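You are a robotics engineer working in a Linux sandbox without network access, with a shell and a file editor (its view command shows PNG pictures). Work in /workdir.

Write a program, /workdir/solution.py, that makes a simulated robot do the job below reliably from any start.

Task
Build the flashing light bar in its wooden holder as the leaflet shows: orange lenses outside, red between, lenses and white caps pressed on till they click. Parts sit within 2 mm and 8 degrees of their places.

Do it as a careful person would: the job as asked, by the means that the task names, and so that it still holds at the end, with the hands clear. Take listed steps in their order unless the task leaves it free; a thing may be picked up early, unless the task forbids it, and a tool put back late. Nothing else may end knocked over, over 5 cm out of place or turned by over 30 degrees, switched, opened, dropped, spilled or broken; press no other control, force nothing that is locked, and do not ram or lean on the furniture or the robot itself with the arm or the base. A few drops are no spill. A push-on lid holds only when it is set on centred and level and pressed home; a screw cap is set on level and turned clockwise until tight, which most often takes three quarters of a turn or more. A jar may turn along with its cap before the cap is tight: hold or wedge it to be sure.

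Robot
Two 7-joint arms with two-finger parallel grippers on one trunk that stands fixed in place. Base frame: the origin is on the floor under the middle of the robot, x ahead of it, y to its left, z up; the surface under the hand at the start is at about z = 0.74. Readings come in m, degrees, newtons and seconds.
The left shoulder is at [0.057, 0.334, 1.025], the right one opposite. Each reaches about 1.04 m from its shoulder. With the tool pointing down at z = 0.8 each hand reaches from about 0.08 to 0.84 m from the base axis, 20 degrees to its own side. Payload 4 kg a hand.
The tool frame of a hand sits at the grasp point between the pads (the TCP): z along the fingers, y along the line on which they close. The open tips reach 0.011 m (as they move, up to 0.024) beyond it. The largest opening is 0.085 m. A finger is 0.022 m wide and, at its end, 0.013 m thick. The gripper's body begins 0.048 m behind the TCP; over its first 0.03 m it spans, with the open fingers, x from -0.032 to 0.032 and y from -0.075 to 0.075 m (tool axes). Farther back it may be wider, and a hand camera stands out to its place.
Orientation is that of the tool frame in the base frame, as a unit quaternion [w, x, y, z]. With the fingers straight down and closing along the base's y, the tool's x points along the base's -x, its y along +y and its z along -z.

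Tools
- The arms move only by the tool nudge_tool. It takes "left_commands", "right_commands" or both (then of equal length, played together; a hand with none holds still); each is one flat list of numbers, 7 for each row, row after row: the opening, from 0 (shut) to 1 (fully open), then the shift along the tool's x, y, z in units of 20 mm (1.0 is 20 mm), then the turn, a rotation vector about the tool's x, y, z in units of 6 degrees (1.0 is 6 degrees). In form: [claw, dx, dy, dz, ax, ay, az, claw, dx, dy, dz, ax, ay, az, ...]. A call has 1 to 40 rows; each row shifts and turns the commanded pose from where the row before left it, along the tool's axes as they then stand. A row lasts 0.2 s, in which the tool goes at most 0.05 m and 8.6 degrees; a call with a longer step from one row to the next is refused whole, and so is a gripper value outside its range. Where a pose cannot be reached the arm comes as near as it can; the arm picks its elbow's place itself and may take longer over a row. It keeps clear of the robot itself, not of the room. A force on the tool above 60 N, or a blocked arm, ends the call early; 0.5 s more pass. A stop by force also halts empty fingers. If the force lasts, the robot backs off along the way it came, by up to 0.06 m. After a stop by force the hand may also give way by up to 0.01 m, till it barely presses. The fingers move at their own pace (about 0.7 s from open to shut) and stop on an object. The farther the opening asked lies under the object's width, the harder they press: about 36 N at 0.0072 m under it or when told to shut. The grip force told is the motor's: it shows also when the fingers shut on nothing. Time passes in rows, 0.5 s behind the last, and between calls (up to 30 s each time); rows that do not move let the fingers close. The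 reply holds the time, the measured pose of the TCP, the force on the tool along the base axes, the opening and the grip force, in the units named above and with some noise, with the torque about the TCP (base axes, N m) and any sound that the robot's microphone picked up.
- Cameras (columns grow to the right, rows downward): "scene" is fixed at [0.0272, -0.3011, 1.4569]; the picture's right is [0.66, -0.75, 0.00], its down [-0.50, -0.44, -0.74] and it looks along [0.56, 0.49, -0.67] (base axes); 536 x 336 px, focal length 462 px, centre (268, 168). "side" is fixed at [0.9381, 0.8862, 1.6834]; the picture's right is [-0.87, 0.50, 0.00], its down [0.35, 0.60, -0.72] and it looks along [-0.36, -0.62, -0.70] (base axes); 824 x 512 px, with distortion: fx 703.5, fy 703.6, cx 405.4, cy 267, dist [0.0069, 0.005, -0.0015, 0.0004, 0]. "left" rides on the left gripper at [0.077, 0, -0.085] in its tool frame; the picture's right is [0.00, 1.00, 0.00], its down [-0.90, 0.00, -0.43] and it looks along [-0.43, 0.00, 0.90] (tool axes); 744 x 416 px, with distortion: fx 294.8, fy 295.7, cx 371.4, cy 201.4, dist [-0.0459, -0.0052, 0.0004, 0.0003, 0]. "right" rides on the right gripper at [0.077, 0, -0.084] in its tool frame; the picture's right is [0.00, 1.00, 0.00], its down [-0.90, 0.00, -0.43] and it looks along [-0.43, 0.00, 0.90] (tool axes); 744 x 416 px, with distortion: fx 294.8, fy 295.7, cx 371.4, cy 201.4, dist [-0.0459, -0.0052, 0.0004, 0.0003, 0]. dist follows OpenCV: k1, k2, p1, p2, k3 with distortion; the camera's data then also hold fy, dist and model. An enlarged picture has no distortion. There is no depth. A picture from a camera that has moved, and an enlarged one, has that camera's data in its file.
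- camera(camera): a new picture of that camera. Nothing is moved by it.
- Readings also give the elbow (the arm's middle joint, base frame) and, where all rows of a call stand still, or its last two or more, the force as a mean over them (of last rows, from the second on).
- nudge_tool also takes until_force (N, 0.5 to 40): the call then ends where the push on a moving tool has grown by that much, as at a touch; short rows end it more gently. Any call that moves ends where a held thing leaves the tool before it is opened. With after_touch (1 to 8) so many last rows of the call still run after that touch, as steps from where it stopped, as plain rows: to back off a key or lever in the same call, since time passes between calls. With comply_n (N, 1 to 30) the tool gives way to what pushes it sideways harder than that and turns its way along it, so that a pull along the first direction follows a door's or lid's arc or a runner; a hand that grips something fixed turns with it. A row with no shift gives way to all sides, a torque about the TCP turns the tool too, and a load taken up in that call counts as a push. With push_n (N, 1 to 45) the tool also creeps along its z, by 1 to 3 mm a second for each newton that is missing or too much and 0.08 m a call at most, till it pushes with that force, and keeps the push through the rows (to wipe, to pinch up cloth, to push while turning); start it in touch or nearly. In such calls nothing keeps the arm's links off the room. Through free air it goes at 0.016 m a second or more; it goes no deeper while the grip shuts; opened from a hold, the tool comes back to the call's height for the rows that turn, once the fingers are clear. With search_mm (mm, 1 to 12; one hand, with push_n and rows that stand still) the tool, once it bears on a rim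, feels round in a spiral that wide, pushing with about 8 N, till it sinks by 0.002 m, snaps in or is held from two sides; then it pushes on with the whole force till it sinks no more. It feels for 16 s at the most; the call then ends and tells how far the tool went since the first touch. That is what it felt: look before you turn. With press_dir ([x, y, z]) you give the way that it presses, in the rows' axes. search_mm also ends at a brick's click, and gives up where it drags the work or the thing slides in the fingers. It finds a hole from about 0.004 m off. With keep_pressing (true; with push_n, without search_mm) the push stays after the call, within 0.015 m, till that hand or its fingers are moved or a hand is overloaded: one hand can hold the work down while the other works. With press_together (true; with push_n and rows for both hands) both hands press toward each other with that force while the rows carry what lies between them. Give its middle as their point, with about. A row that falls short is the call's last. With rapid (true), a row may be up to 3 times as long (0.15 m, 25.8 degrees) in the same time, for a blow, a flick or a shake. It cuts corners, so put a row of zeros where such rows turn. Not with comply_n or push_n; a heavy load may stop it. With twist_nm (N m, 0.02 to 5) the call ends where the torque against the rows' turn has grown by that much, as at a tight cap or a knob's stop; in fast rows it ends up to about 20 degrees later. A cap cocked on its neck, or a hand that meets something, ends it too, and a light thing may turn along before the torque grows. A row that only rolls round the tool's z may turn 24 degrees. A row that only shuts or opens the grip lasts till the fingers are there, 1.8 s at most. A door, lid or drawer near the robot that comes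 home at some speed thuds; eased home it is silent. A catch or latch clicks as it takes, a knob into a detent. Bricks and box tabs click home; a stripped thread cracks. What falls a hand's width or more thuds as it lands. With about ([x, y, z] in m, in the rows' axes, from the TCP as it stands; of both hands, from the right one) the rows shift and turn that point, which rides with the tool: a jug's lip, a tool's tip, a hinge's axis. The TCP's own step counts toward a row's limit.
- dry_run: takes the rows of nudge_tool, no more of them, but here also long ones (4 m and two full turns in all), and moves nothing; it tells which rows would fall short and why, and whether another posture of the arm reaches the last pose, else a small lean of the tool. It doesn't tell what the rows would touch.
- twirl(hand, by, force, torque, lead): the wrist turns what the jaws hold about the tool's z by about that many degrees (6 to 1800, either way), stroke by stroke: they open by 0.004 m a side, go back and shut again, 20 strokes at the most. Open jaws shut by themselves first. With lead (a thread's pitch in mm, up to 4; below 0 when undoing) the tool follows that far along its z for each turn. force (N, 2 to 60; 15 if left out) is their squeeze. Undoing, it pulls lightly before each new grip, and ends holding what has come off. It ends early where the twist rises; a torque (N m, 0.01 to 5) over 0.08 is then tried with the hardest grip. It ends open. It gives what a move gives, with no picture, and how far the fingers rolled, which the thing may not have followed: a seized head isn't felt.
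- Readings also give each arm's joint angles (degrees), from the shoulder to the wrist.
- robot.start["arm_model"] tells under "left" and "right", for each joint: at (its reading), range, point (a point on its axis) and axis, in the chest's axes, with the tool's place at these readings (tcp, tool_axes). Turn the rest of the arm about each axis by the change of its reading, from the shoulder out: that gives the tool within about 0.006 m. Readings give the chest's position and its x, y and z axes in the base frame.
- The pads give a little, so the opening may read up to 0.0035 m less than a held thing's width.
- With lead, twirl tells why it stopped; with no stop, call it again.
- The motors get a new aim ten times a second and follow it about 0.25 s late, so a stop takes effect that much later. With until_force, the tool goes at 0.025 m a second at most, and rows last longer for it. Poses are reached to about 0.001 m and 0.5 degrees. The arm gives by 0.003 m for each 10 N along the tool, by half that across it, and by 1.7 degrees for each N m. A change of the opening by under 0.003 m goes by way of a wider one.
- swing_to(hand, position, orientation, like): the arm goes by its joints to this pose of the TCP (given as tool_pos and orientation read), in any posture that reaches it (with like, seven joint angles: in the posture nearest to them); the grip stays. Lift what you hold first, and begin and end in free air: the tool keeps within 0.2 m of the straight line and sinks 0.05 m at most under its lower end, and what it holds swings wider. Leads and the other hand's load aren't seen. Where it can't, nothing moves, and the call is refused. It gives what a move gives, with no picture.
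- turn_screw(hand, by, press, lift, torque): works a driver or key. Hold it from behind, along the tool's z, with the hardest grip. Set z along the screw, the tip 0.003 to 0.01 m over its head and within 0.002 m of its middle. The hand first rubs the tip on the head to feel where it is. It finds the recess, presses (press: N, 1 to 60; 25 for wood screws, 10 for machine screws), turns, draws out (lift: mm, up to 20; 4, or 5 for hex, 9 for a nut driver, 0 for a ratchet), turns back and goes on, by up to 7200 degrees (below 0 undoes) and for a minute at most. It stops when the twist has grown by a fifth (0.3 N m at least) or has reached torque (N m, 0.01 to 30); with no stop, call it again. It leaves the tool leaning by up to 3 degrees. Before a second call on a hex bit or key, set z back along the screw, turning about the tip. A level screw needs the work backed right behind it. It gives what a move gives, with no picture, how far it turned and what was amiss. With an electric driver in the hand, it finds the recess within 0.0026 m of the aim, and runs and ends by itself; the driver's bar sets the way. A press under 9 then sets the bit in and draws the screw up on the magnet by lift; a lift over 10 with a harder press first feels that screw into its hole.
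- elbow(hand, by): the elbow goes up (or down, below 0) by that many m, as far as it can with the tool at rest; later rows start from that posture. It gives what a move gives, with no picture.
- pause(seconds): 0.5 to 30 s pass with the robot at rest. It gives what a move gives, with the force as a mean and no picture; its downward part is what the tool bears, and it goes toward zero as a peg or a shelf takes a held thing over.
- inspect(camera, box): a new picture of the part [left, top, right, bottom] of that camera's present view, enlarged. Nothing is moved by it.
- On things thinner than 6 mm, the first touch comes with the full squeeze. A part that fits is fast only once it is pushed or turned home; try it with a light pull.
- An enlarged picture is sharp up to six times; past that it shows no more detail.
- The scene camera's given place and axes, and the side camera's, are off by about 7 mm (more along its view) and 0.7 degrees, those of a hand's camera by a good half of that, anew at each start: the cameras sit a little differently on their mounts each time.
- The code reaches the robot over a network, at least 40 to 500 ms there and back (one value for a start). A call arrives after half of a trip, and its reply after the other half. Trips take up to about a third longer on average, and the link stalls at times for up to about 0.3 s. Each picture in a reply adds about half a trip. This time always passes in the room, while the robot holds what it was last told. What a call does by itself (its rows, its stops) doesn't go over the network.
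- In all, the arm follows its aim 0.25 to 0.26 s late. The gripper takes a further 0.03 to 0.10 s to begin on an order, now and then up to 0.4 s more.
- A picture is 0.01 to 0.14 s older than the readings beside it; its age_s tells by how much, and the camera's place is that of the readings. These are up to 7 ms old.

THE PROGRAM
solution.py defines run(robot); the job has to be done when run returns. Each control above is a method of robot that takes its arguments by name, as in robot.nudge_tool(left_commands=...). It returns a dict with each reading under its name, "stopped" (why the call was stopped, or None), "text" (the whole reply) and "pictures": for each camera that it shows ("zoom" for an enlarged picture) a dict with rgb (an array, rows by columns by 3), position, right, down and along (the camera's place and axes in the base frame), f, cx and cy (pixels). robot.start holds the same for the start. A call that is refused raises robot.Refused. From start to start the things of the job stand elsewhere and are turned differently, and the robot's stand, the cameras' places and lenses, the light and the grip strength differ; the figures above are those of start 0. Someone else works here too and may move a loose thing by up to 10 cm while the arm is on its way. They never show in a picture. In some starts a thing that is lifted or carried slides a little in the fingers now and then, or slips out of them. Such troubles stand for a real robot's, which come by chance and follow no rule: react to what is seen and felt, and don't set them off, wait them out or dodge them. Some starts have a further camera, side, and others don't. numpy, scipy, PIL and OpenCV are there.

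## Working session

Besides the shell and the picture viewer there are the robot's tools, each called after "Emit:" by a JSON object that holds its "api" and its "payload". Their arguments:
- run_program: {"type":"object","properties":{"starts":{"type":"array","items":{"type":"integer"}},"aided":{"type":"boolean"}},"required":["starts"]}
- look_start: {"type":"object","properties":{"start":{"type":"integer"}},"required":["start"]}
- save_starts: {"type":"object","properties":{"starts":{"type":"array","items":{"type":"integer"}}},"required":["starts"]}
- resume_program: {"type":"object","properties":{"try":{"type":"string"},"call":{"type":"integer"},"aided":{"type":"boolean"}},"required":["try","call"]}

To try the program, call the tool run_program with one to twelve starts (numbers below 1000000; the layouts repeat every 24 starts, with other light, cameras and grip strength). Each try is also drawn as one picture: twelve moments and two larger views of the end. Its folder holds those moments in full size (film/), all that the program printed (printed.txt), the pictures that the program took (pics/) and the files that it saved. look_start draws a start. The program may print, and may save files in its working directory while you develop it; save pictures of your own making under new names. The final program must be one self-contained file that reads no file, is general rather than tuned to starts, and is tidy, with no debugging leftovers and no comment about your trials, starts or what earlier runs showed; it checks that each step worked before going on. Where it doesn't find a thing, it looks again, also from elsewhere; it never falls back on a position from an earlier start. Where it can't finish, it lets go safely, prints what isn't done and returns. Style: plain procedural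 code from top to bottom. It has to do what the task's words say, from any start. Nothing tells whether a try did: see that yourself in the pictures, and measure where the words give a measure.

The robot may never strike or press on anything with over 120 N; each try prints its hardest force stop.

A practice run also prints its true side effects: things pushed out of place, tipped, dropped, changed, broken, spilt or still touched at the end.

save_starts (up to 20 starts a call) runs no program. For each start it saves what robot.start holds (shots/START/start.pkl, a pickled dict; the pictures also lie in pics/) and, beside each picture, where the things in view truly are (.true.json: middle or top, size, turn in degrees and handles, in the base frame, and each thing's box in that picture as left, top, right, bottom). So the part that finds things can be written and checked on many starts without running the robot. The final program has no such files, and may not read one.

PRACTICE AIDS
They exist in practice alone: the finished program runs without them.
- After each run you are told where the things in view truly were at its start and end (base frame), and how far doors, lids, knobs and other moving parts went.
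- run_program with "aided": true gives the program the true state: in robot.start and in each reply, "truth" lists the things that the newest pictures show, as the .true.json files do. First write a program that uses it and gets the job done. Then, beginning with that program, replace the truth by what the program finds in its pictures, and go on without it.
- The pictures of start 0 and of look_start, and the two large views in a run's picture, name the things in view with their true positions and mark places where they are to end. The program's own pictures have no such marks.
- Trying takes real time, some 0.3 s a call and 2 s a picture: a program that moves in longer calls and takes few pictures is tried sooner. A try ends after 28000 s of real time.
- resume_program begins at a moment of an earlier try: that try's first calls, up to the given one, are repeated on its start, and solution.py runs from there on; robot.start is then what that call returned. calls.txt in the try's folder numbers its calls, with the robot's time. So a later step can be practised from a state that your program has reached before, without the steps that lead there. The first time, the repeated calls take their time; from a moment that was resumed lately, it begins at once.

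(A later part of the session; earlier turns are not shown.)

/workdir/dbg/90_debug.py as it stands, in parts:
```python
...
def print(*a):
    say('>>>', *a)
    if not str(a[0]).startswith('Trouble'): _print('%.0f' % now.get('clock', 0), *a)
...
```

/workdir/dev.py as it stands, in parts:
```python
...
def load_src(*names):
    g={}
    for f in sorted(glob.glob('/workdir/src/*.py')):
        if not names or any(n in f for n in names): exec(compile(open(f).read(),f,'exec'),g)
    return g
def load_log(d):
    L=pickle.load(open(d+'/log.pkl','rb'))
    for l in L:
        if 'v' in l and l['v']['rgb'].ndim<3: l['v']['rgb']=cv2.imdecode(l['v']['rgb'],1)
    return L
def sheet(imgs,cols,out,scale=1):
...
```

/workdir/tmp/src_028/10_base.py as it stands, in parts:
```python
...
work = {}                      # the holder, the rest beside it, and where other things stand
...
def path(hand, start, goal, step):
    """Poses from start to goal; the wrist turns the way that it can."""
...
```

```bash
cd /workdir; cat src/50_planning.py
```

```text
# ---------------------------------------------------------------- how to grip, and where to set down

GRIPS = {                      # the tool's yaws on the part, the height of the grip's middle and of the tips (mm);
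                               # a flasher or the cover goes into its seat only with one of its first two yaws
    "flasher": ((0, 180, 90, 270), 3, 0), "cap": (range(0, 360, 15), 7, 4),
    "lens": (range(0, 360, 15), 11, 7.5), "cover": ((90, 270, 0, 180), 13, 8),
}
WEB = block(26.2, 22, 13, 16)  # of the cover between its middle holes, as the fingers' edges meet it
CLEARANCE = 1.3 * MM
LEANS = (0, 8, -8, 15, -15, 22, -22, 29, -29, 38, -38)
FLATTEST = -45                 # lean for setting down, with the camera on top


def hand_boxes(width, wide):
    """The hand as boxes in the tool's frame, while it opens from width to wide: x from, to, |y| from, to, front."""
    tip, inner, outer = tip_reach(width) / MM, width / MM / 2, wide / MM / 2
    return np.array([
        (-11, 11, inner, outer + 13, tip), (-11, 11, inner, outer + 15, tip - 9), (-12, 12, inner, outer + 22, tip - 20),
        (-18, 18, 0, outer + 36, tip - 40), (-32, 32, 0, 75, -48), (-42, 42, 0, 45, -78), (50, 100, 0, 45, -66)]) * MM


def room_ahead(pose, boxes, points):
    """How far the hand can go on along its fingers before it comes too close to the points."""
    x, y, z = apply(np.linalg.inv(pose), points).T
    y, room = abs(y), 1.0
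    for x_from, x_to, y_from, y_to, front in boxes:
        inside = (x > x_from - CLEARANCE) & (x < x_to + CLEARANCE) & (y > y_from - CLEARANCE / 2) & (y < y_to + CLEARANCE)
        room = min(room, z[inside].min(initial=1.0) - front - CLEARANCE * (front < boxes[0, 4] - MM))
    return room


def box_fronts(pose, boxes):
    return apply(pose, [(x, side * y, front) for *xs, _, y, front in boxes for x in xs for side in (-1, 1)])


def clear_of_leaflet(pose, boxes, part_x):
    """The leaflet stands behind the holder and the parts, and leans back."""
    corners = box_fronts(pose, boxes)
    return (corners[:, 0] - 0.45 * (corners[:, 2] - TABLE)).max() < max(part_x + 0.035, middle_of_work()[0] + 0.18)


def grip_on(part, axes, offset, play, floor, points):
    """The tool's pose, the width and the bite of a grip that goes as deep as wanted or possible."""
    _, middle, tips = GRIPS[part["kind"]]
    by_web = part["kind"] == "cover" and abs(part["pose"][:3, 0] @ axes[:, 1]) > 0.7
    body = apply(part["pose"], WEB if by_web else SURFACES[part["kind"]])
    pose = frame(apply(part["pose"], UP * middle * MM) + axes[:, 0] * offset, axes)
    local = apply(np.linalg.inv(pose), body)
    local = local[by_web | (abs(local[:, 0]) < 11 * MM)]
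    width = np.ptp(local[:, 1])
    pose = pose @ frame([0, (local[:, 1].max() + local[:, 1].min()) / 2, 0])
    boxes = hand_boxes(width, width + 2 * play)
    heights = box_fronts(pose, boxes[:1])[:, 2] - lowest(part["kind"], part["pose"])
    depth = min(min(heights.max() - tips * MM, heights.min() - floor) / -axes[2, 2], room_ahead(pose, boxes, points))
    sides = (local[:, 1] > local[:, 1].max() - 1.5 * MM, local[:, 1] < local[:, 1].min() + 1.5 * MM)
    bite = depth + tip_reach(width) - max(local[side, 2].min() for side in sides)
    return pose @ frame([0, 0, depth]), width, bite, boxes


def in_place(seat, pose, mm, degrees):
    error = change_between(work["holder"] @ seat["place"], pose)
    spin = np.degrees(abs(error[5])) if seat["name"] == "flasher" else 0
    return np.linalg.norm(error[:2]) < mm * MM and max(tilt_of(pose), spin) < degrees


def seat_goals(hand, part, pose, seats):
    """The seats that this hand reaches with such a grip, best first, each with the part's pose in it."""
    goals = []
    for seat in seats:
        for spin in (0,) if part["kind"] == "flasher" else (0, 180):
            goal = work["holder"] @ seat["place"] @ frame([0, 0, 0], turn(UP, spin))
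            tool = goal @ np.linalg.inv(part["pose"]) @ pose
            swing = abs(wrist_yaw(hand, tool) - wrist_yaw(hand, pose))
            if seat["name"] == part["name"] and can_reach(hand, tool[:3, 3], tool) and (part["kind"] != "cover" or swing < 95):
                goals.append((strain(hand, tool) + swing / 400, seat, goal))
    return sorted(goals, key=lambda goal: goal[0])


def strain(hand, pose):
    """A cost that grows toward the limits of the wrist and of the arm's reach."""
    twist = abs(SIDE[hand] * wrist_yaw(hand, pose) - sum(YAW_RANGE) / 2)
    return (twist / 150) ** 4 + 4 * stretch(hand, pose[:3, 3], pose)


def upside_down(kind, up):
    """Whether a part with this up direction in the tool's axes is best turned over from hand to hand."""
    return kind in ("flasher", "lens") and up[2] > 0.91


def righting(up):
    """For a part with this up direction in the tool's axes: the lean that sets it most upright, and its tilt then."""
    leans = np.radians(np.arange(FLATTEST, max(LEANS) + 1))
    heights = -np.sin(leans) * up[0] - np.cos(leans) * up[2]
    return np.degrees(leans[heights.argmax()]), np.degrees(np.arccos(min(heights.max(), 1)))


def plan_grip(part, seats):
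    """The best grip on a loose part; it has a seat if the part can go there at once. None if there is no grip."""
    kind, best, junk = part["kind"], None, clutter()
    yaws, _, tips = GRIPS[kind]
    points = obstacles(part)
    points = points[np.linalg.norm(points - part["pose"][:3, 3], axis=1) < 0.14 + 0.06 * (tilt_of(part["pose"]) > 45)]
    for hand, yaw, lean, offset, play in itertools.product(SIDE, yaws, LEANS, (0, 6, -6, 11, -11), (4.5, 2.5)):
        if abs(lean) > 22 and kind == "cover" or offset and kind != "flasher" and (abs(lean) <= 22 or abs(offset) > 6):
            continue
        own = part["pose"][:3, :3] @ turn(UP, yaw)
        axes = fingers_down(bearing(own[:, 1]) - 90, lean)
        cost = abs(lean) / 8 + abs(offset) / 10 + (play < 3) / 2 + 4 * abs(own[2, 1]) + arms[hand]["parked"] / 3
        up = own[:, 2] @ axes
        cost += abs(offset) if upside_down(kind, up) else max(righting(up)[1] - 20, 0) / 3
        square = (kind in ROUND or yaw in yaws[:2]) and not (lean or offset) and tilt_of(part["pose"]) < 5
        if kind == "cover":                                      # one that has fallen is best gripped from outside
            square = yaw in yaws[:2] and abs(lean) <= 15 and on_the_mat(part)
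            cost += 3 * ((yaw in yaws[:2]) != on_the_mat(part))
            play *= 1 if yaw in yaws[:2] else 3
        if (best and cost + 10 * (not square) > best["cost"]) or not can_reach(hand, part["pose"][:3, 3] + UP * 0.025, axes):
            continue
        turned = dict(part, pose=frame(part["pose"][:3, 3], own)) if kind in ROUND else part
        floor = (tips - 0.8 * (kind == "cover") if square else min(tips, 1.3)) * MM
        pose, width, bite, boxes = grip_on(turned, axes, offset * MM, play * MM, floor, points)
        if bite < 2 * MM or not can_reach(hand, pose[:3, 3], pose) or not clear_of_leaflet(pose, boxes, part["pose"][0, 3]):
            continue
        goals = seat_goals(hand, turned, pose, seats) if square and bite > 4 * MM else []
        cost += strain(hand, pose) + (goals[0][0] if goals else 14) + 8 * max(1 - bite / MM / (6 if kind in ROUND else 4.5), 0)
        cost += 6 * junk[cells(box_fronts(pose, boxes[:3]))].mean() + 3 * (abs(offset) > 6 and yaw % 180 > 0)
        cost += 7 * sum(angle_between(pose, old) < 20 for old in part["failed"])
        cost -= distance(hover_over(pose), tool_pose(hand)) < 15 * MM and angle_between(pose, tool_pose(hand)) < 7
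        if not best or cost < best["cost"]:
            best = {"cost": cost, "hand": hand, "part": part, "lies": turned["pose"], "pose": pose, "width": width,
                    "wide": width + 2 * play * MM, "seat": goals[0][1] if goals else None,
                    "goal": goals[0][2] if goals else None}
    return best


def hover_over(pose):
    return ahead(pose, -80 * MM)


def free_places(hand, load, seats):
    """Tool poses, best first, that set the load upright on free mat, within reach of a hand that reaches a seat."""
    part, here, points = load["part"], tool_pose(hand), obstacles(load["part"])
    room = cv2.distanceTransform(np.uint8(work["bare"] & ~covered(points, CELL)), cv2.DIST_L2, 5) * CELL
    spots = np.stack(np.meshgrid(np.arange(-0.15, 0.15, 0.008), np.arange(-0.23, 0.25, 0.008), 0), axis=-1).reshape(-1, 3)
    spots = spots + middle_of_work()
    takers = [other for other in SIDE for seat in seats if seat["name"] == part["name"]
              and can_reach(other, apply(work["holder"] @ seat["place"], UP * 0.03), fingers_down(SIDE[other] * 90))]
    needed = np.min([stretch(other, spots + UP * 0.08, fingers_down(0)) for other in takers or SIDE], axis=0)
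    shunned = (needed > REACH - 0.01) * (15 + 400 * (needed - REACH))
    shunned += 4 * sum(np.linalg.norm(spots - old[:3, 3], axis=1) < 0.06 for old in part["laid"])
    boxes, options = hand_boxes(load["width"], load["wide"]), []
    lean, tilt = righting(load["grip"][:3, 2])
    outline = SURFACES[part["kind"]][::3 if part["kind"] != "cover" else 29]
    if part["kind"] == "flasher":
        outline = np.vstack([outline, block(22, 56, 0, 0)])
    yaw = wrist_yaw(hand, here)
    spins = range(-90, 91, 15) if lean >= min(LEANS) else wrap(np.arange(135, 226, 15) - yaw)
    if part["kind"] == "cover":
        spins = [wrap(2 * (bearing(work["holder"][:, 0]) - bearing((here @ load["grip"])[:, 0]))) / 2]
    for spin in spins:
        tool = frame([0, 0, 0], fingers_down(yaw + spin, lean))
        held = tool @ load["grip"]
        low = min(lowest(part["kind"], held), box_fronts(tool, boxes)[:, 2].min())
        tool = shifted(tool, -np.append(centre(part["kind"], held)[:2], low))
        foot = np.vstack([apply(tool @ load["grip"], outline), box_fronts(tool, boxes[:1])])
        free = room[cells(spots[:, None] + foot)].min(axis=1)
        costs = shunned - np.minimum(free, (15 + tilt / 5) * MM) / MM + abs(spin) / 90
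        costs += 8 * np.linalg.norm(spots - here[:3, 3], axis=1)
        usable = (free > 0) & can_reach(hand, spots + tool[:3, 3], tool)
        options += [(cost, shifted(tool, spot)) for cost, spot in zip(costs[usable], spots[usable])]
    poses = (pose for _, pose in sorted(options, key=lambda option: option[0]))
    return (pose for pose in poses if room_ahead(pose, boxes, points) > 0 and clear_of_leaflet(pose, boxes, 0))


def plan_set_down(hand, load, seats):
    """The tool's pose for setting the load down, if possible where the next grip can take it to a seat."""
    part, lay = load["part"], load["part"]["pose"]
    poses = list(itertools.islice(free_places(hand, load, seats), 0, 600, 40)) or [load["taken at"]]
    for pose in poses + poses[:1]:
        part["pose"] = laid_flat(part["kind"], pose @ load["grip"])
        if (plan_grip(part, seats) or {}).get("seat"):
            break
    part["pose"] = lay
    return pose


def carry_height(hand, goal):
    """How high the TCP has to go for its load to clear what is on the way, and no higher: a fall is then short."""
    load, here = arms[hand]["load"], tool_pose(hand)
    if min(tilt_of(here), tilt_of(goal)) < 163:
        return CARRY
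    points = obstacles(load["part"])
    tops = np.full(work["bare"].shape, TABLE + SHAPES["lens"][:, 2].max())
    np.maximum.at(tops, cells(points), points[:, 2])
    tops = cv2.dilate(tops, disc(5))
    body = np.vstack([apply(load["grip"], SURFACES[load["part"]["kind"]][::5]),
                      slab(22, load["width"] / MM + 30, tip_reach(load["width"]) / MM)])
    places = [(pose[2, 3], apply(pose, body)) for pose in path(hand, here, goal, 8 * MM)]
    return 9 * MM + max(z + (tops[cells(swept)] - swept[:, 2]).max() for z, swept in places)


def plan_wipe(part, seats):
    """A hand, its pose with a finger tip's edge on the part, and the way to draw it: into a seat or into the open."""
    points, middle = obstacles(part), centre(part["kind"], part["pose"])
    top = middle + UP * SHAPES[part["kind"]][:, 2].max() / 2
    near = [work["holder"] @ seat["place"] for seat in seats if in_place(seat, part["pose"], 7, 20)]
    close = points[np.argsort(np.linalg.norm(points - top, axis=1))[:300]]
    way = (near[0][:3, 3] - part["pose"][:3, 3] if near else middle - close.mean(axis=0)) * [1, 1, 0]
    way += way / np.linalg.norm(way) * (2 if near else 8) * MM
    way *= min(1, 25 * MM / np.linalg.norm(way))
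    options = []
    for hand, yaw in itertools.product(SIDE, range(0, 360, 15)):
        axes = fingers_down(bearing(work["holder"][:, 0]) + yaw, 25)
        pose = frame(top - axes @ [11 * MM, 0, tip_reach(0)], axes)
        if can_reach(hand, pose[:3, 3], pose):
            room = min(room_ahead(shifted(pose, way * share), hand_boxes(0, 0), points) for share in (0, 1))
            options.append((strain(hand, pose) - min(room, 4 * MM) / MM, hand, pose))
    if not options:
        raise Trouble(f"the {part['name']} lies out of reach")
    return *min(options, key=lambda option: option[0])[1:], way
```

```bash
cd /workdir; cat src/60_assembly.py; cat dbg/90_debug.py dbg/x5.py; cat dev.py ev.sh lg.sh sv.py ed.py
```

```text
# ---------------------------------------------------------------- taking, setting down and fitting

RISE = {"flasher": 8, "cover": 12, "cap": 8, "lens": 6}      # how high over its seat a part may meet a rim, in mm
TRIES = 90
MEETING = (0.5, 0, TABLE + 0.32)                             # where one hand passes a part to the other
GIVE = np.array([0.15, 0.15, 0.5]) * MM                      # of the arm, for each newton


def look_again(robot, hand, part):
    """Measures a loose part anew from close by; one that is gone is struck from the list."""
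    kind, old = part["kind"], part["pose"]
    view = look(robot, hand, apply(old, SHAPES[kind]), 30)
    upright = kind == "flasher" and tilt_of(old) < 90
    middle = old[:3, 3] if upright else on_table(centre(kind, old))
    for fallen in (True,) if kind == "cover" and tilt_of(old) > 5 else (False, True):
        if any(other is part for other in take_stock(view, kind, middle, [0.07 if kind == "cover" else 0.025] * 2, fallen)):
            return
    if upright and tilt_of(old) > 20:                            # seen at a slant, the print tells less
        part["pose"], score = fit_print(view, old, (4, 4, 4, 5, 5, 5), (1.0, 0.5))
        if score > 0.45:
            return
    forget(part)
    work["lost at"] = middle
    raise Trouble(f"the {part['name']} is not where it was seen")


def approach(robot, plan, seats):
    """Hovers over the part and plans anew by what is seen there, till the plan stands."""
    part = plan["part"]
    for _ in range(4):
        hand = plan["hand"]
        arms[hand]["width"] = plan["wide"]
        if tilt_of(part["pose"]) > 45:                           # which way up it lies shows best from above
            view_from(robot, hand, centre(part["kind"], part["pose"]), SIDE[hand] * wrist_yaw(hand, plan["pose"]), 0.18)
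        else:
            travel(robot, hand, hover_over(plan["pose"]))
        look_again(robot, hand, part)
        plan, old = plan_grip(part, seats), plan
        if not plan:
            raise Trouble(f"there is no room to grip the {part['name']}")
        steady = not plan["seat"] or angle_between(plan["pose"], old["pose"]) < 20
        if plan["hand"] == hand and distance(plan["lies"], old["lies"]) < 0.015 and steady:
            return plan
    raise Trouble(f"no steady view of the {part['name']}")


def grasp(robot, hand, kind, width):
    """Shuts the fingers, mildly on a thin flasher; tells whether they stopped on something of that width."""
    set_fingers(robot, hand, width - 4 * MM if kind == "flasher" else 0)
    return max(width - 11 * MM, arms[hand]["width"] + MM) < opening(hand) < width + 3 * MM


def take(robot, plan):
    """Goes down by touch and grips. The thin flashers need the finger tips right down."""
    hand, part, pose = plan["hand"], plan["part"], plan["pose"]
    thin = part["kind"] == "flasher"
    arms[hand]["width"] = plan["wide"]
    part["failed"].append(pose)
    move(robot, hand, hover_over(pose), ahead(pose, -40 * MM))
    if (feel_toward(robot, hand, ahead(pose, -34 * MM), ahead(pose, -12 * MM)) > 4 * MM
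            or feel_toward(robot, hand, ahead(pose, -8 * MM), ahead(pose, 2.5 * MM * thin)) > 3.5 * MM):
        move(robot, hand, hover_over(pose))
        raise Trouble(f"the fingers met something on the way to the {part['name']}")
    for _ in range(4):
        x, _, z = change_between(pose, tool_pose(hand))[:3]
        if plan["seat"] and (abs(x) > 0.6 * MM or z < -1.2 * MM and not now["stopped"]):
            feel_toward(robot, hand, ahead(pose, 1.2 * MM * thin))
    if not grasp(robot, hand, part["kind"], plan["width"]):
        set_fingers(robot, hand, plan["wide"])
        move(robot, hand, hover_over(pose))
        raise Trouble(f"the fingers did not close on the {part['name']} as they should")
    part["failed"].pop()
    x, _, z = change_between(pose, tool_pose(hand))[:3]
    grip = shifted(np.linalg.inv(pose) @ plan["lies"], [-x, 0, -z])
    arms[hand]["load"] = {"part": part, "grip": grip, "width": opening(hand), "wide": plan["wide"], "taken at": pose}
    move(robot, hand, shifted(pose, UP * 0.02), step=10 * MM)
    check_load(hand)


def let_go(robot, hand, wide):
    """Opens the fingers and draws them back; the part stays where it was held."""
    load, arms[hand]["load"] = arms[hand]["load"], None
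    load["part"].update(pose=tool_pose(hand) @ load["grip"], failed=[])
    set_fingers(robot, hand, wide)
    move(robot, hand, ahead(tool_pose(hand), -15 * MM))
    move(robot, hand, ahead(tool_pose(hand), -65 * MM))


def hand_over(robot, giver):
    """Passes the load, tips to tips, to the other hand, which then holds it the other way up; tells that hand."""
    taker, load = other_hand(giver), arms[giver]["load"]
    kind = load["part"]["kind"]
    travel(robot, giver, frame(MEETING, fingers_down(SIDE[giver] * 90, -90)))
    lies = tool_pose(giver) @ load["grip"]
    axes = max((fingers_down(yaw) for yaw in range(0, 360, 90)), key=lambda axes: lies[0, :3] @ axes[:, 0])
    width = np.ptp(SHAPES[kind] @ axes[:, 1])
    pose = lies @ frame(UP * (GRIPS[kind][2] * MM + tip_reach(width)), axes)
    arms[taker].update(width=width + 16 * MM, parked=False)
    move(robot, taker, ahead(pose, -150 * MM), ahead(pose, -25 * MM))
    check_load(giver)
    if now["stopped"] or feel_toward(robot, taker, ahead(pose, -12 * MM), pose) > 3 * MM or not grasp(robot, taker, kind, width):
        set_fingers(robot, taker, width + 16 * MM)
        move(robot, taker, ahead(pose, -80 * MM))
        raise Trouble(f"the {taker} hand did not get hold of the {load['part']['name']}")
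    arms[taker]["load"] = dict(load, grip=np.linalg.inv(pose) @ lies, width=opening(taker), wide=width + 9 * MM)
    let_go(robot, giver, load["width"] + 17 * MM)
    return taker


def set_down(robot, hand, seats):
    """Sets the load on free mat, turned toward upright; there it falls onto its nearest side."""
    load = arms[hand]["load"]
    part = load["part"]
    pose = plan_set_down(hand, load, seats)
    part["laid"].append(pose)
    travel(robot, hand, above(pose, 18), carry_height(hand, pose))
    feel_toward(robot, hand, above(pose, -3))
    check_load(hand)
    let_go(robot, hand, load["wide"])
    part["pose"] = laid_flat(part["kind"], part["pose"])


def wipe(robot, part, seats):
    """Draws a part along under a finger tip, where there is no room to grip it."""
    hand, pose, way = plan_wipe(part, seats)
    part["failed"].append(pose)
    arms[hand]["width"] = 0
    travel(robot, hand, ahead(pose, -25 * MM))
    feel_toward(robot, hand, ahead(pose, -8 * MM), ahead(pose, 5 * MM), step=4 * MM)
    play(robot, hand, [shifted(tool_pose(hand), way * share) for share in np.linspace(0.1, 1, 8)], push_n=4)
    move(robot, hand, above(tool_pose(hand), 10), step=5 * MM)
    arms[hand]["width"] = 50 * MM
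    move(robot, hand, hover_over(pose))
    look_again(robot, hand, part)


def check_grip(robot, hand):
    """Looks how a flasher sits in the fingers: they must be at its middle to pass between the brackets."""
    load = arms[hand]["load"]
    expected = tool_pose(hand) @ load["grip"]
    view = look(robot, hand, apply(expected, SHAPES["flasher"]), 22)
    guesses = [fit_print(view, nudged(expected, in_units((x, 0, 0, 0, 0, 0))), (3, 0.5, 2, 1, 8, 1), (1.0, 0.5))
               for x in (0, -3, 3, -6, 6)]
    pose, score = fit_print(view, max(guesses, key=lambda fit: fit[1])[0], (3, 1, 1.5, 1, 8, 1), (0.5, 0.25))
    if score > 0.65:
        grip = np.linalg.inv(view["tool"]) @ pose
        if abs(grip[0, 3]) > 1.2 * MM or distance(pose, expected) > 2.2 * MM or angle_between(pose, expected) > 4:
            load["grip"] = grip
            raise Trouble("the flasher sits askew in the fingers")
        load["grip"][0, 3] = grip[0, 3]


def height_over(hand, pose):
    return (tool_pose(hand)[2, 3] - pose[2, 3]) / MM


def push(robot, hand, force, rows=5, **options):
    """Presses along the fingers, then lets the arm's spring relax."""
    play(robot, hand, [tool_pose(hand)] * rows, push_n=force, **options)
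    play(robot, hand, [shifted(tool_pose(hand), GIVE * now[hand + "_ft_force"])])
    check_load(hand)


def lower_in(robot, hand, entry, tool, rise, tries):
    """Goes down gently by the entry pose; after a touch it lifts a little and tries just beside. Tells the height left."""
    jams = 0
    for attempt in range(tries):
        aside = tool[:3, :3] @ (heading(137.5 * attempt) * [1, 0.6, 0]) * 0.5 * MM * np.sqrt(max(attempt - 1, 0))
        entered = height_over(hand, tool) < rise - 2.5
        way = [above(tool, rise - 2.5)] if entered else [above(entry, rise + 1.5), above(entry, rise - 2.5)]
        feel_toward(robot, hand, *(shifted(pose, aside) for pose in way), above(tool, -2), step=1.5 * MM)
        check_load(hand)
        jams += entered
        if height_over(hand, tool) < 1.5 or jams == tries // 4:
            break
    return height_over(hand, tool)


def feel_round(robot, hand, tool, force):
    """Searches for the way in with a wider spiral; tells how high over the seat the hand ends."""
    push(robot, hand, force, 2, search_mm=4)
    return height_over(hand, tool)


def click_on(robot, hand, tool, rise):
    """Sets a cap or a lens on its place and presses it home; tells whether it clicked."""
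    for _ in range(3):
        feel_toward(robot, hand, above(tool, rise + 2), above(tool, -2), step=3 * MM)
        check_load(hand)
        if height_over(hand, tool) > 4 and not now["clicked"]:
            feel_round(robot, hand, tool, 9)
        push(robot, hand, 10 if now["clicked"] else 18)
        if now["clicked"]:
            return True
        move(robot, hand, above(tool, rise + 3))
    return False


def fit_in(robot, hand, seat, goal):
    """Sets the held part into its seat by touch, and presses it on if it is to click."""
    load = arms[hand]["load"]
    part, kind = load["part"], load["part"]["kind"]
    rise = RISE[kind]
    hover = above(goal @ np.linalg.inv(load["grip"]), rise + 10 + 10 * (kind == "cover"))
    travel(robot, hand, hover, carry_height(hand, hover))
    if kind == "flasher":
        check_grip(robot, hand)
    tool = goal @ np.linalg.inv(load["grip"])
    entry = tool @ frame([load["grip"][0, 3] * (kind == "flasher"), 0, 0])
    move(robot, hand, above(entry, rise + 3))
    now["clicked"] = False
    if kind == "flasher":
        home = lower_in(robot, hand, entry, tool, rise, 11) < 5      # what then still catches is wiped in later
    elif kind == "cover":
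        home = lower_in(robot, hand, entry, tool, rise, 12) < 1.5 or feel_round(robot, hand, tool, 9) < 1.5
    else:
        home = click_on(robot, hand, tool, rise)
    if not home:
        move(robot, hand, above(tool, rise + 10), step=5 * MM)
        raise Trouble(f"the {part['name']} did not go into its place")
    let_go(robot, hand, load["width"] + 17 * MM)
    part.update(seat=seat, pose=goal)
    seat["part"] = part


def next_parts(robot, seats):
    """The loose parts for these seats; those that lie on the holder alone, as they may be in the way."""
    def wanted():
        return [part for part in loose_parts() if any(seat["name"] == part["name"] for seat in seats)]
    search(robot, seats[0]["name"].split()[-1], lambda: len(wanted()) >= len(seats))
    on_holder = covered(apply(work["holder"], SURFACES["holder"]), CELL)
    return [part for part in wanted() if on_holder[cells(part["pose"][:3, 3])]] or wanted()


def free_hands(robot, seats):
    """After a trouble: what is still in the fingers is set down on the mat."""
    for hand in SIDE:
        if arms[hand]["load"]:
            note(robot.pause(seconds=0.5))
            check_load(hand)
            set_down(robot, hand, seats)


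def press_down(robot, hand, seat):
    """Presses on a part with shut fingers; tells whether its top is then at the right height."""
    kind = seat["part"]["kind"]
    top = apply(seat["part"]["pose"], UP * SHAPES[kind][:, 2].max())
    tool = frame(top + UP * tip_reach(0), fingers_down(SIDE[hand] * 180))
    arms[hand]["width"] = 0
    travel(robot, hand, above(tool, 20))
    feel_toward(robot, hand, above(tool, -3), step=2.5 * MM)
    push(robot, hand, 18 if kind in ROUND else 6)
    height = height_over(hand, tool)
    move(robot, hand, above(tool, 30), step=10 * MM)
    return -3.5 < height < 1.5


def review(robot, seats):
    """Looks at a finished step, from two sides if need be. What is not seen or felt in place counts as loose."""
    hand = min(SIDE, key=lambda hand: stretch(hand, middle_of_work(), fingers_down(0)))
    arms[hand]["width"] = FULL_OPENING
    doubts = [(seat, None) for seat in seats]
    for yaw in (0, 180):
        if doubts:
            view_from(robot, hand, middle_of_work() + UP * 0.02, yaw, 0.2, 14 * (yaw == 0))
            view = look(robot, hand, apply(work["holder"], block(230, 60, 14, 44)))
            doubts = [(seat, next((pose for pose, _ in find(view, seat["part"]["kind"], seat["part"]["pose"][:3, 3], NEAR)), seen))
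                      for seat, seen in doubts]
            doubts = [(seat, seen) for seat, seen in doubts if seen is None or not in_place(seat, seen, 2.7, 4)]
    for seat, seen in doubts:
        part = seat["part"]
        if part["kind"] == "flasher" or not press_down(robot, hand, seat):
            print(f"Trouble: the {part['name']} is not in its place")
            seat["part"] = part["seat"] = None
            if seen is None:
                forget(part)
                work["lost at"] = part["pose"][:3, 3]
            else:
                part["pose"] = seen
    return all(seat["part"] for seat in seats)


def nearly_in(part, seats):
    """Whether it is a flasher that just catches on the rim of a pocket, and may yet be wiped in."""
    return part["kind"] == "flasher" and len(part["failed"]) < 3 and any(in_place(seat, part["pose"], 5, 15) for seat in seats)


def advance(robot, seats):
    """Takes the easiest next step toward filling one of these seats; tells whether there was one."""
    wanted = next_parts(robot, seats)
    for part, seat in itertools.product(wanted, seats):
        if part["kind"] not in ROUND and in_place(seat, part["pose"], 2.7, 4) and abs(part["pose"][2, 3] - TABLE - 14 * MM) < 4 * MM:
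            part["seat"], seat["part"] = seat, part
            return True
    plans = [plan for plan in (plan_grip(part, seats) for part in wanted if not nearly_in(part, seats)) if plan]
    if plans:
        plan = approach(robot, min(plans, key=lambda plan: plan["cost"]), seats)
        take(robot, plan)
        hand, grip = plan["hand"], arms[plan["hand"]]["load"]["grip"]
        if plan["seat"]:
            fit_in(robot, hand, plan["seat"], plan["goal"])
        elif upside_down(plan["part"]["kind"], grip[:3, 2]) and abs(centre(plan["part"]["kind"], grip)[0]) < 4 * MM:
            set_down(robot, hand_over(robot, hand), seats)
        else:
            set_down(robot, hand, seats)
    elif wanted:
        wipe(robot, wanted[0], seats)
    return bool(wanted)


def build(robot, steps):
    """Works through the leaflet's steps; after a trouble it goes on from what it then sees."""
    step, jolted = 0, False
    for tries_left in reversed(range(TRIES)):
        empty = [seat for seat in steps[step] if not seat["part"]]
        try:
            free_hands(robot, empty)
            if jolted and any(part["kind"] == "cover" and on_the_mat(part) for part in loose_parts()):
                step, jolted = 0, False                          # a mishap with the cover may have shifted a flasher
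            elif not empty:
                step += review(robot, steps[step])
            elif tries_left > 2 and not advance(robot, empty):
                break
        except (Trouble, robot.Refused) as trouble:
            print("Trouble:", trouble)
            jolted = step == 1
        if step == len(steps):
            return True
    return False


def run(robot):
    for memory in (arms, now, work, parts):
        memory.clear()
    steps = [[{"name": name, "place": frame([x * MM, 0, z * MM]), "part": None} for name, x, z in step] for step in STEPS]
    set_up_arms(robot)
    built = False
    try:
        for hand in SIDE:
            park(robot, hand, swing=True)
        get_to_know(robot)
        built = build(robot, steps)
    except (Trouble, robot.Refused) as trouble:
        print("Trouble:", trouble)
    for hand in SIDE:
        with contextlib.suppress(robot.Refused):
            park(robot, hand)
    missing = [seat["name"] for seats in steps for seat in seats if not seat["part"]]
    print("The light bar is built." if built else "Not done: " + (", ".join(missing) or "the last check"))


# ---- development logging
import pickle, time, traceback
LOG, VIEWS = [], []
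_print = print
def say(*a):
    LOG.append('%6.1f ' % now.get('clock', 0) + ' '.join(str(x) for x in a))
    open('log.txt', 'a').write(LOG[-1] + '\n')
def print(*a):
    say('>>>', *a)
    if not str(a[0]).startswith('Trouble'): _print('%.0f' % now.get('clock', 0), *a)
def mm(v): return '[' + ' '.join('%.1f' % (x / MM) for x in v) + ']'
def six(c): return mm(c[:3]) + '(' + ' '.join('%.1f' % x for x in np.degrees(c[3:])) + ')'
def rel(p): return mm(p[:3, 3] - (middle_of_work() if work.get('holder') is not None else 0))
def wrapped(name, before=None, after=None):
    f = globals()[name]
    def g(*a, **k):
        t = time.process_time(); memo = before(*a, **k) if before else None
        r = f(*a, **k)
        if after: after(r, memo, time.process_time() - t, *a, **k)
        return r
    globals()[name] = g
def _look(v, m, t, robot, hand, *a, **k):
    import inspect as I
    tag = I.stack()[2].function
    w = {k: x for k, x in v.items() if isinstance(k, str)}; w['rgb'] = cv2.imencode('.png', v['rgb'])[1]
    load = arms[hand]['load']
    VIEWS.append(dict(v=w, tag=tag, clock=now['clock'], truth=now.get('truth'), holder=work.get('holder'), hand=hand, grip=load and load['grip'].copy(), kind=load and load['part']['kind']))
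    say('look #%d' % (len(VIEWS) - 1), tag)
wrapped('look', None, _look)
def _play(r, m, t, robot, hand, poses, **k):
    r = now
    if k or r['stopped'] or r.get('heard') or np.linalg.norm(r[hand + '_ft_force']) > 4 or len(poses) == 1 and now.get('clicked') or distance(tool_pose(hand), poses[-1]) > 7 * MM or (len(poses) == 1 and arms[hand]['width'] < opening(hand) - MM / 2):
        say('  play', hand, k, 'miss', mm(tool_pose(hand)[:3, 3] - poses[-1][:3, 3]), 'F', r[hand + '_ft_force'], 'w %.1f/%.0fN' % (opening(hand) / MM, r[hand + '_grip_force']), 'heard', r.get('heard'), (r['stopped'] or '')[:150 if 'until_force' not in k or 'changed by' not in (r['stopped'] or '') else 18],
            [l for l in r['text'].split('\n') if 'search' in l or 'felt' in l])
wrapped('play', None, _play)
wrapped('calibrate', None, lambda r, m, t, *a: say('calibrate', six(r[0]), mm(r[1][:3, 3]), '%.2f' % bearing(r[1][:, 0]), 'score %.2f' % r[2], 't %.1f' % t))
wrapped('find', None, lambda r, m, t, v, kind, *a, **k: say('  find', kind, ['%s y%.0f t%.0f q%.2f' % (rel(p), bearing(p[:, 0]), tilt_of(p), q) for p, q in r], 't %.1f' % t))
def _plan(p, m, t, part, seats):
    say('  plan', part['name'], rel(part['pose']), 't %.1f' % t, p and '%s cost %.1f yaw %.0f lean %.0f w %.1f/%.1f z %.1f seat %s' % (p['hand'], p['cost'], wrist_yaw(p['hand'], p['pose']), 180 - tilt_of(p['pose']), p['width'] / MM, p['wide'] / MM, (p['pose'][2, 3] - TABLE) / MM, p['seat'] and p['seat']['place'][0, 3]))
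wrapped('plan_grip', None, _plan)
wrapped('carry_height', None, lambda r, m, t, hand, p: say('  carry %.0f to' % ((r - TABLE) / MM), rel(p), 'yaw %.0f lean %.0f' % (wrist_yaw(hand, p), 180 - tilt_of(p))))
wrapped('plan_wipe', None, lambda r, m, t, part, s: say('WIPE', part['name'], rel(part['pose']), r[0], 'yaw %.0f' % wrist_yaw(r[0], r[1]), mm(r[2])))
wrapped('take', lambda robot, p: say('TAKE', p['part']['name'], p['hand']), lambda r, m, t, robot, p: say('  took w %.1f' % (opening(p['hand']) / MM), 'grip', mm(arms[p['hand']]['load']['grip'][:3, 3])))
wrapped('check_grip', None, lambda r, m, t, robot, hand: say('  in hand', mm(change_between(tool_pose(hand), work['fit'])[:3]), 'tilt %.1f' % tilt_of(work['fit']), 'q %.2f' % work.get('q', -1)))
wrapped('fit_outline', None, lambda r, *a, **k: work.update(q=r[1], fit=r[0]))
wrapped('fit_print', None, lambda r, *a, **k: work.update(q=r[1], fit=r[0]))
wrapped('in_place', None, lambda r, m, t, seat, pose, *a: say('  SEEN', seat['name'], six(change_between(work['holder'] @ seat['place'], pose)), r))
wrapped('hand_over', lambda *a: say('HAND OVER'))
wrapped('press_down', lambda *a: say('PRESS DOWN'), lambda r, *a: say('pressed', r))
def _verdict():
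    T = now.get('truth') or []
    plate = [t for t in T if 'plate' in t['name']]
    if not plate: return 'no truth'
    P = frame(np.array(plate[0]['centre']) - UP * .023, turn(UP, plate[0]['yaw'])); bad = []
    for step, h in zip(STEPS, (17, 22, 37, 34)):
        for name, x, _ in step:
            goal = apply(P, np.array([x, 0, h]) * MM)
            if not any(all(w in t['name'] for w in name.split()) and np.linalg.norm(t['centre'] - goal) < 2.1 * MM and t['tilt'] < 4 and (name != 'flasher' or abs(wrap(t['yaw'] - plate[0]['yaw'])) < 8) for t in T): bad.append((name, x))
    return bad or 'GOOD'
TRACK = {}
def _note(r, m, t, reply):
    for t in reply.get('truth') or []:
        if any(w in t['name'] for w in ('flasher', 'cover', 'cap', 'lens', 'plate')) and t['tilt'] > 40:
            key = (t['name'], tuple(np.round(t['centre'], 2)))
            if key not in TRACK: TRACK[key] = say('  TRUE tilted', t['name'], t['centre'], t['yaw'], t['tilt'])
wrapped('note', None, _note)
wrapped('fit_in', lambda robot, hand, seat, goal: (work.update(goal=goal), say('FIT', seat['name'], seat['place'][0, 3])), lambda *a: say('  fitted'))
def _held(hand):
    if arms[hand]['load'] and 'goal' in work:
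        say('    part-goal', six(change_between(work['goal'], tool_pose(hand) @ arms[hand]['load']['grip'])))
wrapped('feel_toward', None, lambda r, m, t, robot, hand, *goal, **k: _held(hand))
wrapped('push', None, lambda r, m, t, robot, hand, *a, **k: _held(hand))
_run = run
def run(robot):
    try:
        _run(robot)
        view_from(robot, 'right' if middle_of_work()[1] < 0 else 'left', middle_of_work(), 0, 0.25, 20)
        look(robot, 'right' if middle_of_work()[1] < 0 else 'left', apply(work['holder'], block(260, 80, 0, 46)))
        print('verdict', _verdict())
    except Exception:
        print(traceback.format_exc())
    pickle.dump(VIEWS, open('log.pkl', 'wb'))
    pickle.dump({k: v for k, v in work.items()}, open('work.pkl', 'wb'))

rng = np.random.default_rng(int(time.time() * 1000) % 100000)
DROPS = []
_play5 = play
def play(robot, hand, poses, **options):
    arm = arms[hand]
    if not (arm['load'] and 5 < len(poses) <= 40 and not options and len(DROPS) < 5 and distance(tool_pose(hand), poses[-1], 2) > .05 and rng.random() < (.7 if arm['load']['part']['kind'] == 'cover' and 'cover' not in DROPS else .17)):
        return _play5(robot, hand, poses, **options)
    k = int(rng.integers(2, len(poses) - 1)); steps = [tool_pose(hand)] + poses[:k + 2]
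    rows = [[(arm['width'] if i < k else arm['load']['width'] + .010) / FULL_OPENING, *change_between(a, b).round(6) / ROW_UNITS] for i, (a, b) in enumerate(zip(steps, steps[1:]))]
    note(robot.nudge_tool(**{hand + '_commands': np.ravel(rows).tolist()}))
    DROPS.append(arm['load']['part']['kind']); say('DROP', arm['load']['part']['name'], rel(tool_pose(hand)))
    _play5(robot, hand, [above(tool_pose(hand), 20)], ) if False else None
    w = arm['width']; arm['width'] = arm['load']['width'] + .010; _play5(robot, hand, [above(tool_pose(hand), 25)])
    arm['width'] = w; _play5(robot, hand, [tool_pose(hand)])
import pickle, sys, glob, os, time
import numpy as np, cv2
np.set_printoptions(precision=3, suppress=True, linewidth=170)
def load_src(*names):
    g={}
    for f in sorted(glob.glob('/workdir/src/*.py')):
        if not names or any(n in f for n in names): exec(compile(open(f).read(),f,'exec'),g)
    return g
def load_log(d):
    L=pickle.load(open(d+'/log.pkl','rb'))
    for l in L:
        if 'v' in l and l['v']['rgb'].ndim<3: l['v']['rgb']=cv2.imdecode(l['v']['rgb'],1)
    return L
def sheet(imgs,cols,out,scale=1):
    imgs=[cv2.resize(i,None,fx=scale,fy=scale,interpolation=cv2.INTER_AREA if scale<1 else cv2.INTER_CUBIC) for i in imgs]
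    h=max(i.shape[0] for i in imgs); w=max(i.shape[1] for i in imgs)
    rows=(len(imgs)+cols-1)//cols
    S=np.zeros((rows*h,cols*w,3),np.uint8)
    for k,i in enumerate(imgs):
        if i.ndim==2: i=np.dstack([i]*3)
        S[k//cols*h:k//cols*h+i.shape[0],k%cols*w:k%cols*w+i.shape[1]]=i
    cv2.imwrite(out,S[...,::-1])
#!/bin/bash
# ev.sh run : the main events
grep "DROP\|>>>\|WIPE\|HAND OVER\|TRUE tilted\|PRESS\|blocked\|force on" /workdir/runs/$1/log.txt | sed 's/^ *//; s/  */ /g' | cut -c1-${2:-130} | head -${3:-40}
#!/bin/bash
# lg.sh run from to
grep -v "find.*\[\]" /workdir/runs/$1/log.txt | awk -v a=$2 -v b=$3 '$1>=a && $1<=b' | grep -v "  plan " | sed -e "s/heard None//; s/{'until_force': 4}/feel/; s/ \[\]$//; s/stopped in row \([0-9]*\) (\?[a-z ]*)\?:\?/STOP\1/; s/; the comm.*//; s/play left/L/; s/play right/R/; s/^ *//; s/  */ /g" | cut -c1-${4:-150}
from dev import *
# sv.py run cols scale idx...
L=load_log(sys.argv[1]); ims=[]
for i in sys.argv[4:]:
    for k in ([int(i)] if i.lstrip('-').isdigit() else [k for k,l in enumerate(L) if l['tag']==i]):
        im=L[k]['v']['rgb'].copy(); cv2.putText(im,'%d %s %.0f'%(k,L[k]['tag'],L[k]['clock']),(5,25),0,.8,(255,255,0),2); ims.append(im)
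sheet(ims,int(sys.argv[2]),'tmp/a.png',float(sys.argv[3]))
import re,glob
def sub(a,b,n=1):
    hits=[f for f in glob.glob('/workdir/src/*.py')+['/workdir/dbg/90_debug.py'] if a in open(f).read()]
    tot=sum(open(f).read().count(a) for f in hits)
    assert tot>=1 and (n is None or tot==n),(a,tot)
    for f in hits: s=open(f).read(); open(f,'w').write(s.replace(a,b))
def func(name,text):
    """replace (or delete) a top-level function"""
    for f in glob.glob('/workdir/src/*.py'):
        s=open(f).read(); m=re.search(r'^def %s\(.*?(?=\n\n\n|\Z)'%name,s,re.S|re.M)
        if m:
            tail=s[m.end():]
            new=text.strip('\n')
            if not new: tail=tail[3:]
            elif not tail: tail='\n'
            open(f,'w').write(s[:m.start()]+new+tail); return
    raise KeyError(name)
```

```bash
cd /workdir; ls runs/028_start97 runs/028_start97/pics | head -30; head -30 runs/028_start97/log.txt | cut -c1-160; ls shots | head -40; ls *.py
```

```text
runs/028_start97:
calls.txt
film
film.png
log.pkl
log.txt
pics
printed.txt
solution.py
work.pkl

runs/028_start97/pics:
000_left.json
000_left.png
000_right.json
000_right.png
000_scene.json
000_scene.png
000_side.json
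000_side.png
006_zoom.json
006_zoom.png
008_zoom.json
008_zoom.png
011_zoom.json
011_zoom.png
014_zoom.json
014_zoom.png
016_zoom.json
016_zoom.png
  13.4 look #0 learn_holder
  18.1 look #1 learn_holder
  23.2 look #2 learn_holder
  28.5 look #3 learn_holder
  32.1 look #4 learn_holder
  32.1 calibrate [-0.1 -2.7 5.5](-0.3 -0.3 0.2) [674.1 -76.8 740.7] -90.40 score 0.71 t 0.8
  32.1 calibrate [-0.3 -1.1 5.9](0.0 -0.3 -0.1) [674.9 -77.0 740.7] -90.12 score 0.71 t 0.7
  37.7 look #5 survey
  41.3 look #6 survey
  54.7 look #7 learn_holder
  59.5 look #8 learn_holder
  64.8 look #9 learn_holder
  70.1 look #10 learn_holder
  73.6 look #11 learn_holder
  73.6 calibrate [1.8 1.7 6.3](0.1 -0.0 -0.1) [675.1 -78.2 740.6] -90.00 score 0.69 t 0.9
  73.6 calibrate [3.1 1.4 6.4](0.0 -0.0 -0.3) [674.9 -78.1 740.6] -89.89 score 0.69 t 0.8
  85.0 look #12 learn_holder
  89.8 look #13 learn_holder
  95.1 look #14 learn_holder
 100.2 look #15 learn_holder
 103.7 look #16 learn_holder
 103.7 calibrate [1.8 1.6 6.8](0.1 0.1 -0.2) [675.2 -77.9 740.1] -89.88 score 0.69 t 1.0
 103.7 calibrate [3.0 2.3 6.6](0.5 0.0 -0.3) [675.1 -78.6 740.1] -89.81 score 0.69 t 0.8
 103.7 >>> Trouble: the left camera could not be calibrated
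 113.6 >>> Not done: flasher, flasher, flasher, flasher, cover, cap, cap, orange lens, red lens, red lens, orange lens
 117.7 look #17 run
 117.7 >>> verdict [('flasher', -72), ('flasher', -24), ('flasher', 24), ('flasher', 72), ('cover', 0), ('cap', -104), ('cap', 104), ('orange lens', -72), ('red
0
1
10
11
2
3
4
5
6
7
8
9
ba0.py
ba1.py
c1.py
c2.py
c3.py
collect.py
d1.py
dev.py
devlib.py
e1.py
e2.py
e3.py
e4.py
e5.py
e6.py
e7.py
ed.py
f1.py
f2.py
f3.py
f4.py
f5.py
f6.py
g1.py
g2.py
g3.py
g4.py
g5.py
h1.py
h2.py
h3.py
h4.py
m1.py
m2.py
mont.py
p1.py
p2.py
pl.py
s1.py
solution.py
sv.py
t1.py
t2.py
t3.py
t4.py
t5.py
t6.py
t7.py
t8.py
tr.py
```

```bash
cd /workdir; cat > t9.py <<'E'
from dev import *
import json
g=load_src()
def pic(d,c):
    j=json.load(open(f'{d}/pics/000_{c}.json')); j['rgb']=cv2.imread(f'{d}/pics/000_{c}.png')[...,::-1].copy(); return j
for d in sorted(glob.glob('runs/*_start*'))[-70:]:
    if not os.path.exists(d+'/work.pkl'): continue
    try: W=pickle.load(open(d+'/work.pkl','rb'))
    except Exception as e: continue
    if 'holder' not in W: continue
    H=W['holder']; s=d[5:]+' %s '%(H[:2,3]*1000).round()
    for c in ('scene','right','left','side'):
        if not os.path.exists(f'{d}/pics/000_{c}.json'): continue
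        p=pic(d,c)
        r=g['holder_in'](g['make_view'](p),np.array([.6,0,.74]),(.3,.5))
        s+=' | '+c[:2]+' '+('-' if r is None else '%d %d y%d'%(*((r[:2,3]-H[:2,3])*1000),g['bearing'](r[:,0])+90))
    print(s)
E
python t9.py; cat runs/028_start97/pics/000_scene.json | head -c 600
```

```text
013_start0 [577.  55.] 
013_start1 [676. -46.] 
013_start2 [625. 105.] 
013_start5 [575. 104.] 
016_start0 [575.  55.] 
016_start1 [675. -45.] 
016_start2 [625. 105.] 
016_start5 [575. 105.] 
017_start1 [675. -45.] 
017_start2 [625. 105.] 
018_start1 [675. -45.] 
018_start2 [625. 105.] 
018_start3 [625.  55.] 
019_start2 [625. 105.] 
019_start3 [625.  55.] 
020_start2 [625. 105.] 
020_start3 [625.  55.] 
021_start24 [575.  55.] 
021_start28 [625. 105.] 
021_start30 [625. -95.] 
021_start31 [675. 105.] 
021_start32 [625. -45.] 
021_start33 [675.   5.] 
021_start34 [575.  55.] 
021_start35 [575. 105.] 
022_start48 [575.  55.] 
022_start51 [625.  55.] 
022_start54 [625. -95.] 
022_start58 [575.  55.] 
023_start48 [575.  55.] 
023_start54 [625. -95.] 
024_start48 [575.  55.] 
024_start54 [625. -95.] 
025_start28 [625. 105.] 
025_start31 [675. 105.] 
025_start32 [625. -45.] 
025_start35 [575. 105.] 
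025_start49 [675. -45.] 
025_start50 [625. 105.] 
026_start31 [675. 105.]  | sc -9 3 y0 | ri 2 -2 y0 | le 8 -8 y0 | si -3 -2 y0
026_start50 [625. 105.]  | sc 16 3 y0 | ri 4 3 y0 | le -1 3 y0 | si -
027_start72 [575.  55.]  | sc 0 -12 y0 | ri 0 11 y0 | le -5 0 y0 | si 6 5 y0
027_start73 [675. -45.]  | sc -3 -20 y0 | ri -3 3 y0 | le 8 -2 y0 | si -3 -8 y0
027_start75 [625.  55.]  | sc -1 -12 y0 | ri -1 0 y0 | le -1 -6 y0 | si 4 -6 y0
027_start77 [575. 105.]  | sc 0 -2 y0 | ri 0 3 y0 | le 0 -2 y0 | si -5 9 y0
027_start78 [625. -95.]  | sc -7 -6 y0 | ri -1 5 y0 | le 4 0 y0 | si -1 5 y0
027_start81 [675.   5.]  | sc 8 1 y0 | ri 8 1 y0 | le 2 1 y0 | si 8 1 y0
028_start74 [625. 105.]  | sc 16 -26 y0 | ri -1 3 y0 | le -1 -2 y0 | si -7 -2 y0
028_start76 [625. 105.]  | sc 10 -14 y0 | ri -1 3 y0 | le -1 -2 y0 | si 4 -2 y0
028_start79 [675. 105.]  | sc 8 -15 y0 | ri 2 2 y0 | le 2 2 y0 | si -3 -3 y0
028_start80 [625. -45.]  | sc 10 9 y0 | ri -1 3 y0 | le -1 -8 y0 | si 4 -2 y0
028_start82 [575.  55.]  | sc -5 -18 y0 | ri 0 5 y0 | le 0 -6 y0 | si 6 0 y0
028_start83 [575. 105.]  | sc -17 3 y0 | ri 0 -2 y0 | le 6 -2 y0 | si 0 -8 y0
028_start97 [675. -77.]  | sc -20 5 y0 | ri 3 35 y0 | le 3 23 y0 | si -
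{"position": [0.9014, 0.5434, 1.4839], "right": [-0.8495, 0.5276, 0.0], "down": [0.3907, 0.629, -0.6721], "along": [-0.3546, -0.5709, -0.7405], "f": 383.6, "cx": 268.0, "cy": 168.0, "age_s": 0.047}
```

```bash
cd /workdir; python -c "
from dev import *
d='runs/028_start97/pics/000_'
sheet([cv2.imread(d+c+'.png')[...,::-1] for c in ('scene','right','left','side')],2,'tmp/a.png')"
```

```text
(no output)
```

```bash
cd /workdir; grep -h "calibrate" runs/02[1-8]*/log.txt | sed 's/.*score //; s/ t .*//' | sort | uniq -c | tr '\n' ';'; cat > t10.py <<'E'
from dev import *
g=load_src()
for d in ['runs/028_start97']+sorted(glob.glob('runs/02[678]_start*'))[:-1]:
    L=load_log(d); W=pickle.load(open(d+'/work.pkl','rb')); H=W['holder']
    if '97' in d: H[1,3]=-.045
    s=d[5:]
    for l in L[:5]:
        t=time.time()
        r=g['holder_in'](l['v'],H[:3,3]+[.01,.025,0],(.05,.05))
        s+=' | '+('-' if r is None else '%d %d y%d'%(*((r[:2,3]-H[:2,3])*1000),g['bearing'](r[:,0])+90))
    print(s,'%.2f'%(time.time()-t))
E
python t10.py
```

```text
      1  103.7 >>> Trouble: the left camera could not be calibrated;      4 0.69;      2 0.71;      1 0.83;      4 0.84;      3 0.85;      4 0.86;      3 0.87;      7 0.88;     20 0.89;     22 0.90;     29 0.91;     23 0.92;     17 0.93;     11 0.94;028_start97 | -2 1 y0 | -2 -4 y0 | 4 -4 y0 | 4 12 y0 | 4 1 y0 0.26
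026_start31 | 4 1 y0 | -2 1 y0 | -2 1 y0 | 4 1 y0 | 4 1 y0 0.25
026_start50 | -2 1 y0 | -2 -4 y0 | 4 1 y0 | 4 1 y0 | 4 7 y0 0.33
027_start72 | -2 1 y0 | -2 -11 y0 | 4 1 y0 | 4 1 y0 | 4 1 y0 0.28
027_start73 | 4 1 y0 | -2 1 y0 | -2 1 y0 | -2 1 y0 | -2 1 y0 0.27
027_start75 | 4 1 y0 | -2 1 y0 | -2 1 y0 | 4 1 y0 | 4 1 y0 0.29
027_start77 | -2 1 y0 | -2 -4 y0 | 4 1 y0 | -2 1 y0 | 4 7 y0 0.26
027_start78 | -2 1 y0 | -2 -5 y0 | 4 1 y0 | 4 1 y0 | 4 1 y0 0.25
027_start81 | -2 13 y0 | -8 1 y0 | -2 -11 y0 | 10 -11 y0 | 10 -4 y0 0.28
028_start74 | 4 1 y0 | 4 18 y0 | -2 1 y0 | -2 -11 y0 | -8 -5 y0 0.24
028_start76 | 4 7 y0 | -2 -4 y0 | -2 -4 y0 | -2 13 y0 | -2 -4 y0 0.27
028_start79 | -2 1 y0 | -2 1 y0 | 4 1 y0 | 4 1 y0 | 4 6 y0 0.27
028_start80 | -2 1 y0 | -2 -4 y0 | 4 1 y0 | -2 1 y0 | 4 1 y0 0.29
028_start82 | -2 -5 y0 | -2 -5 y0 | - | 4 6 y0 | 4 6 y0 0.27
028_start83 | 4 1 y0 | -2 1 y0 | -2 1 y0 | 4 1 y0 | 4 1 y0 0.25
```

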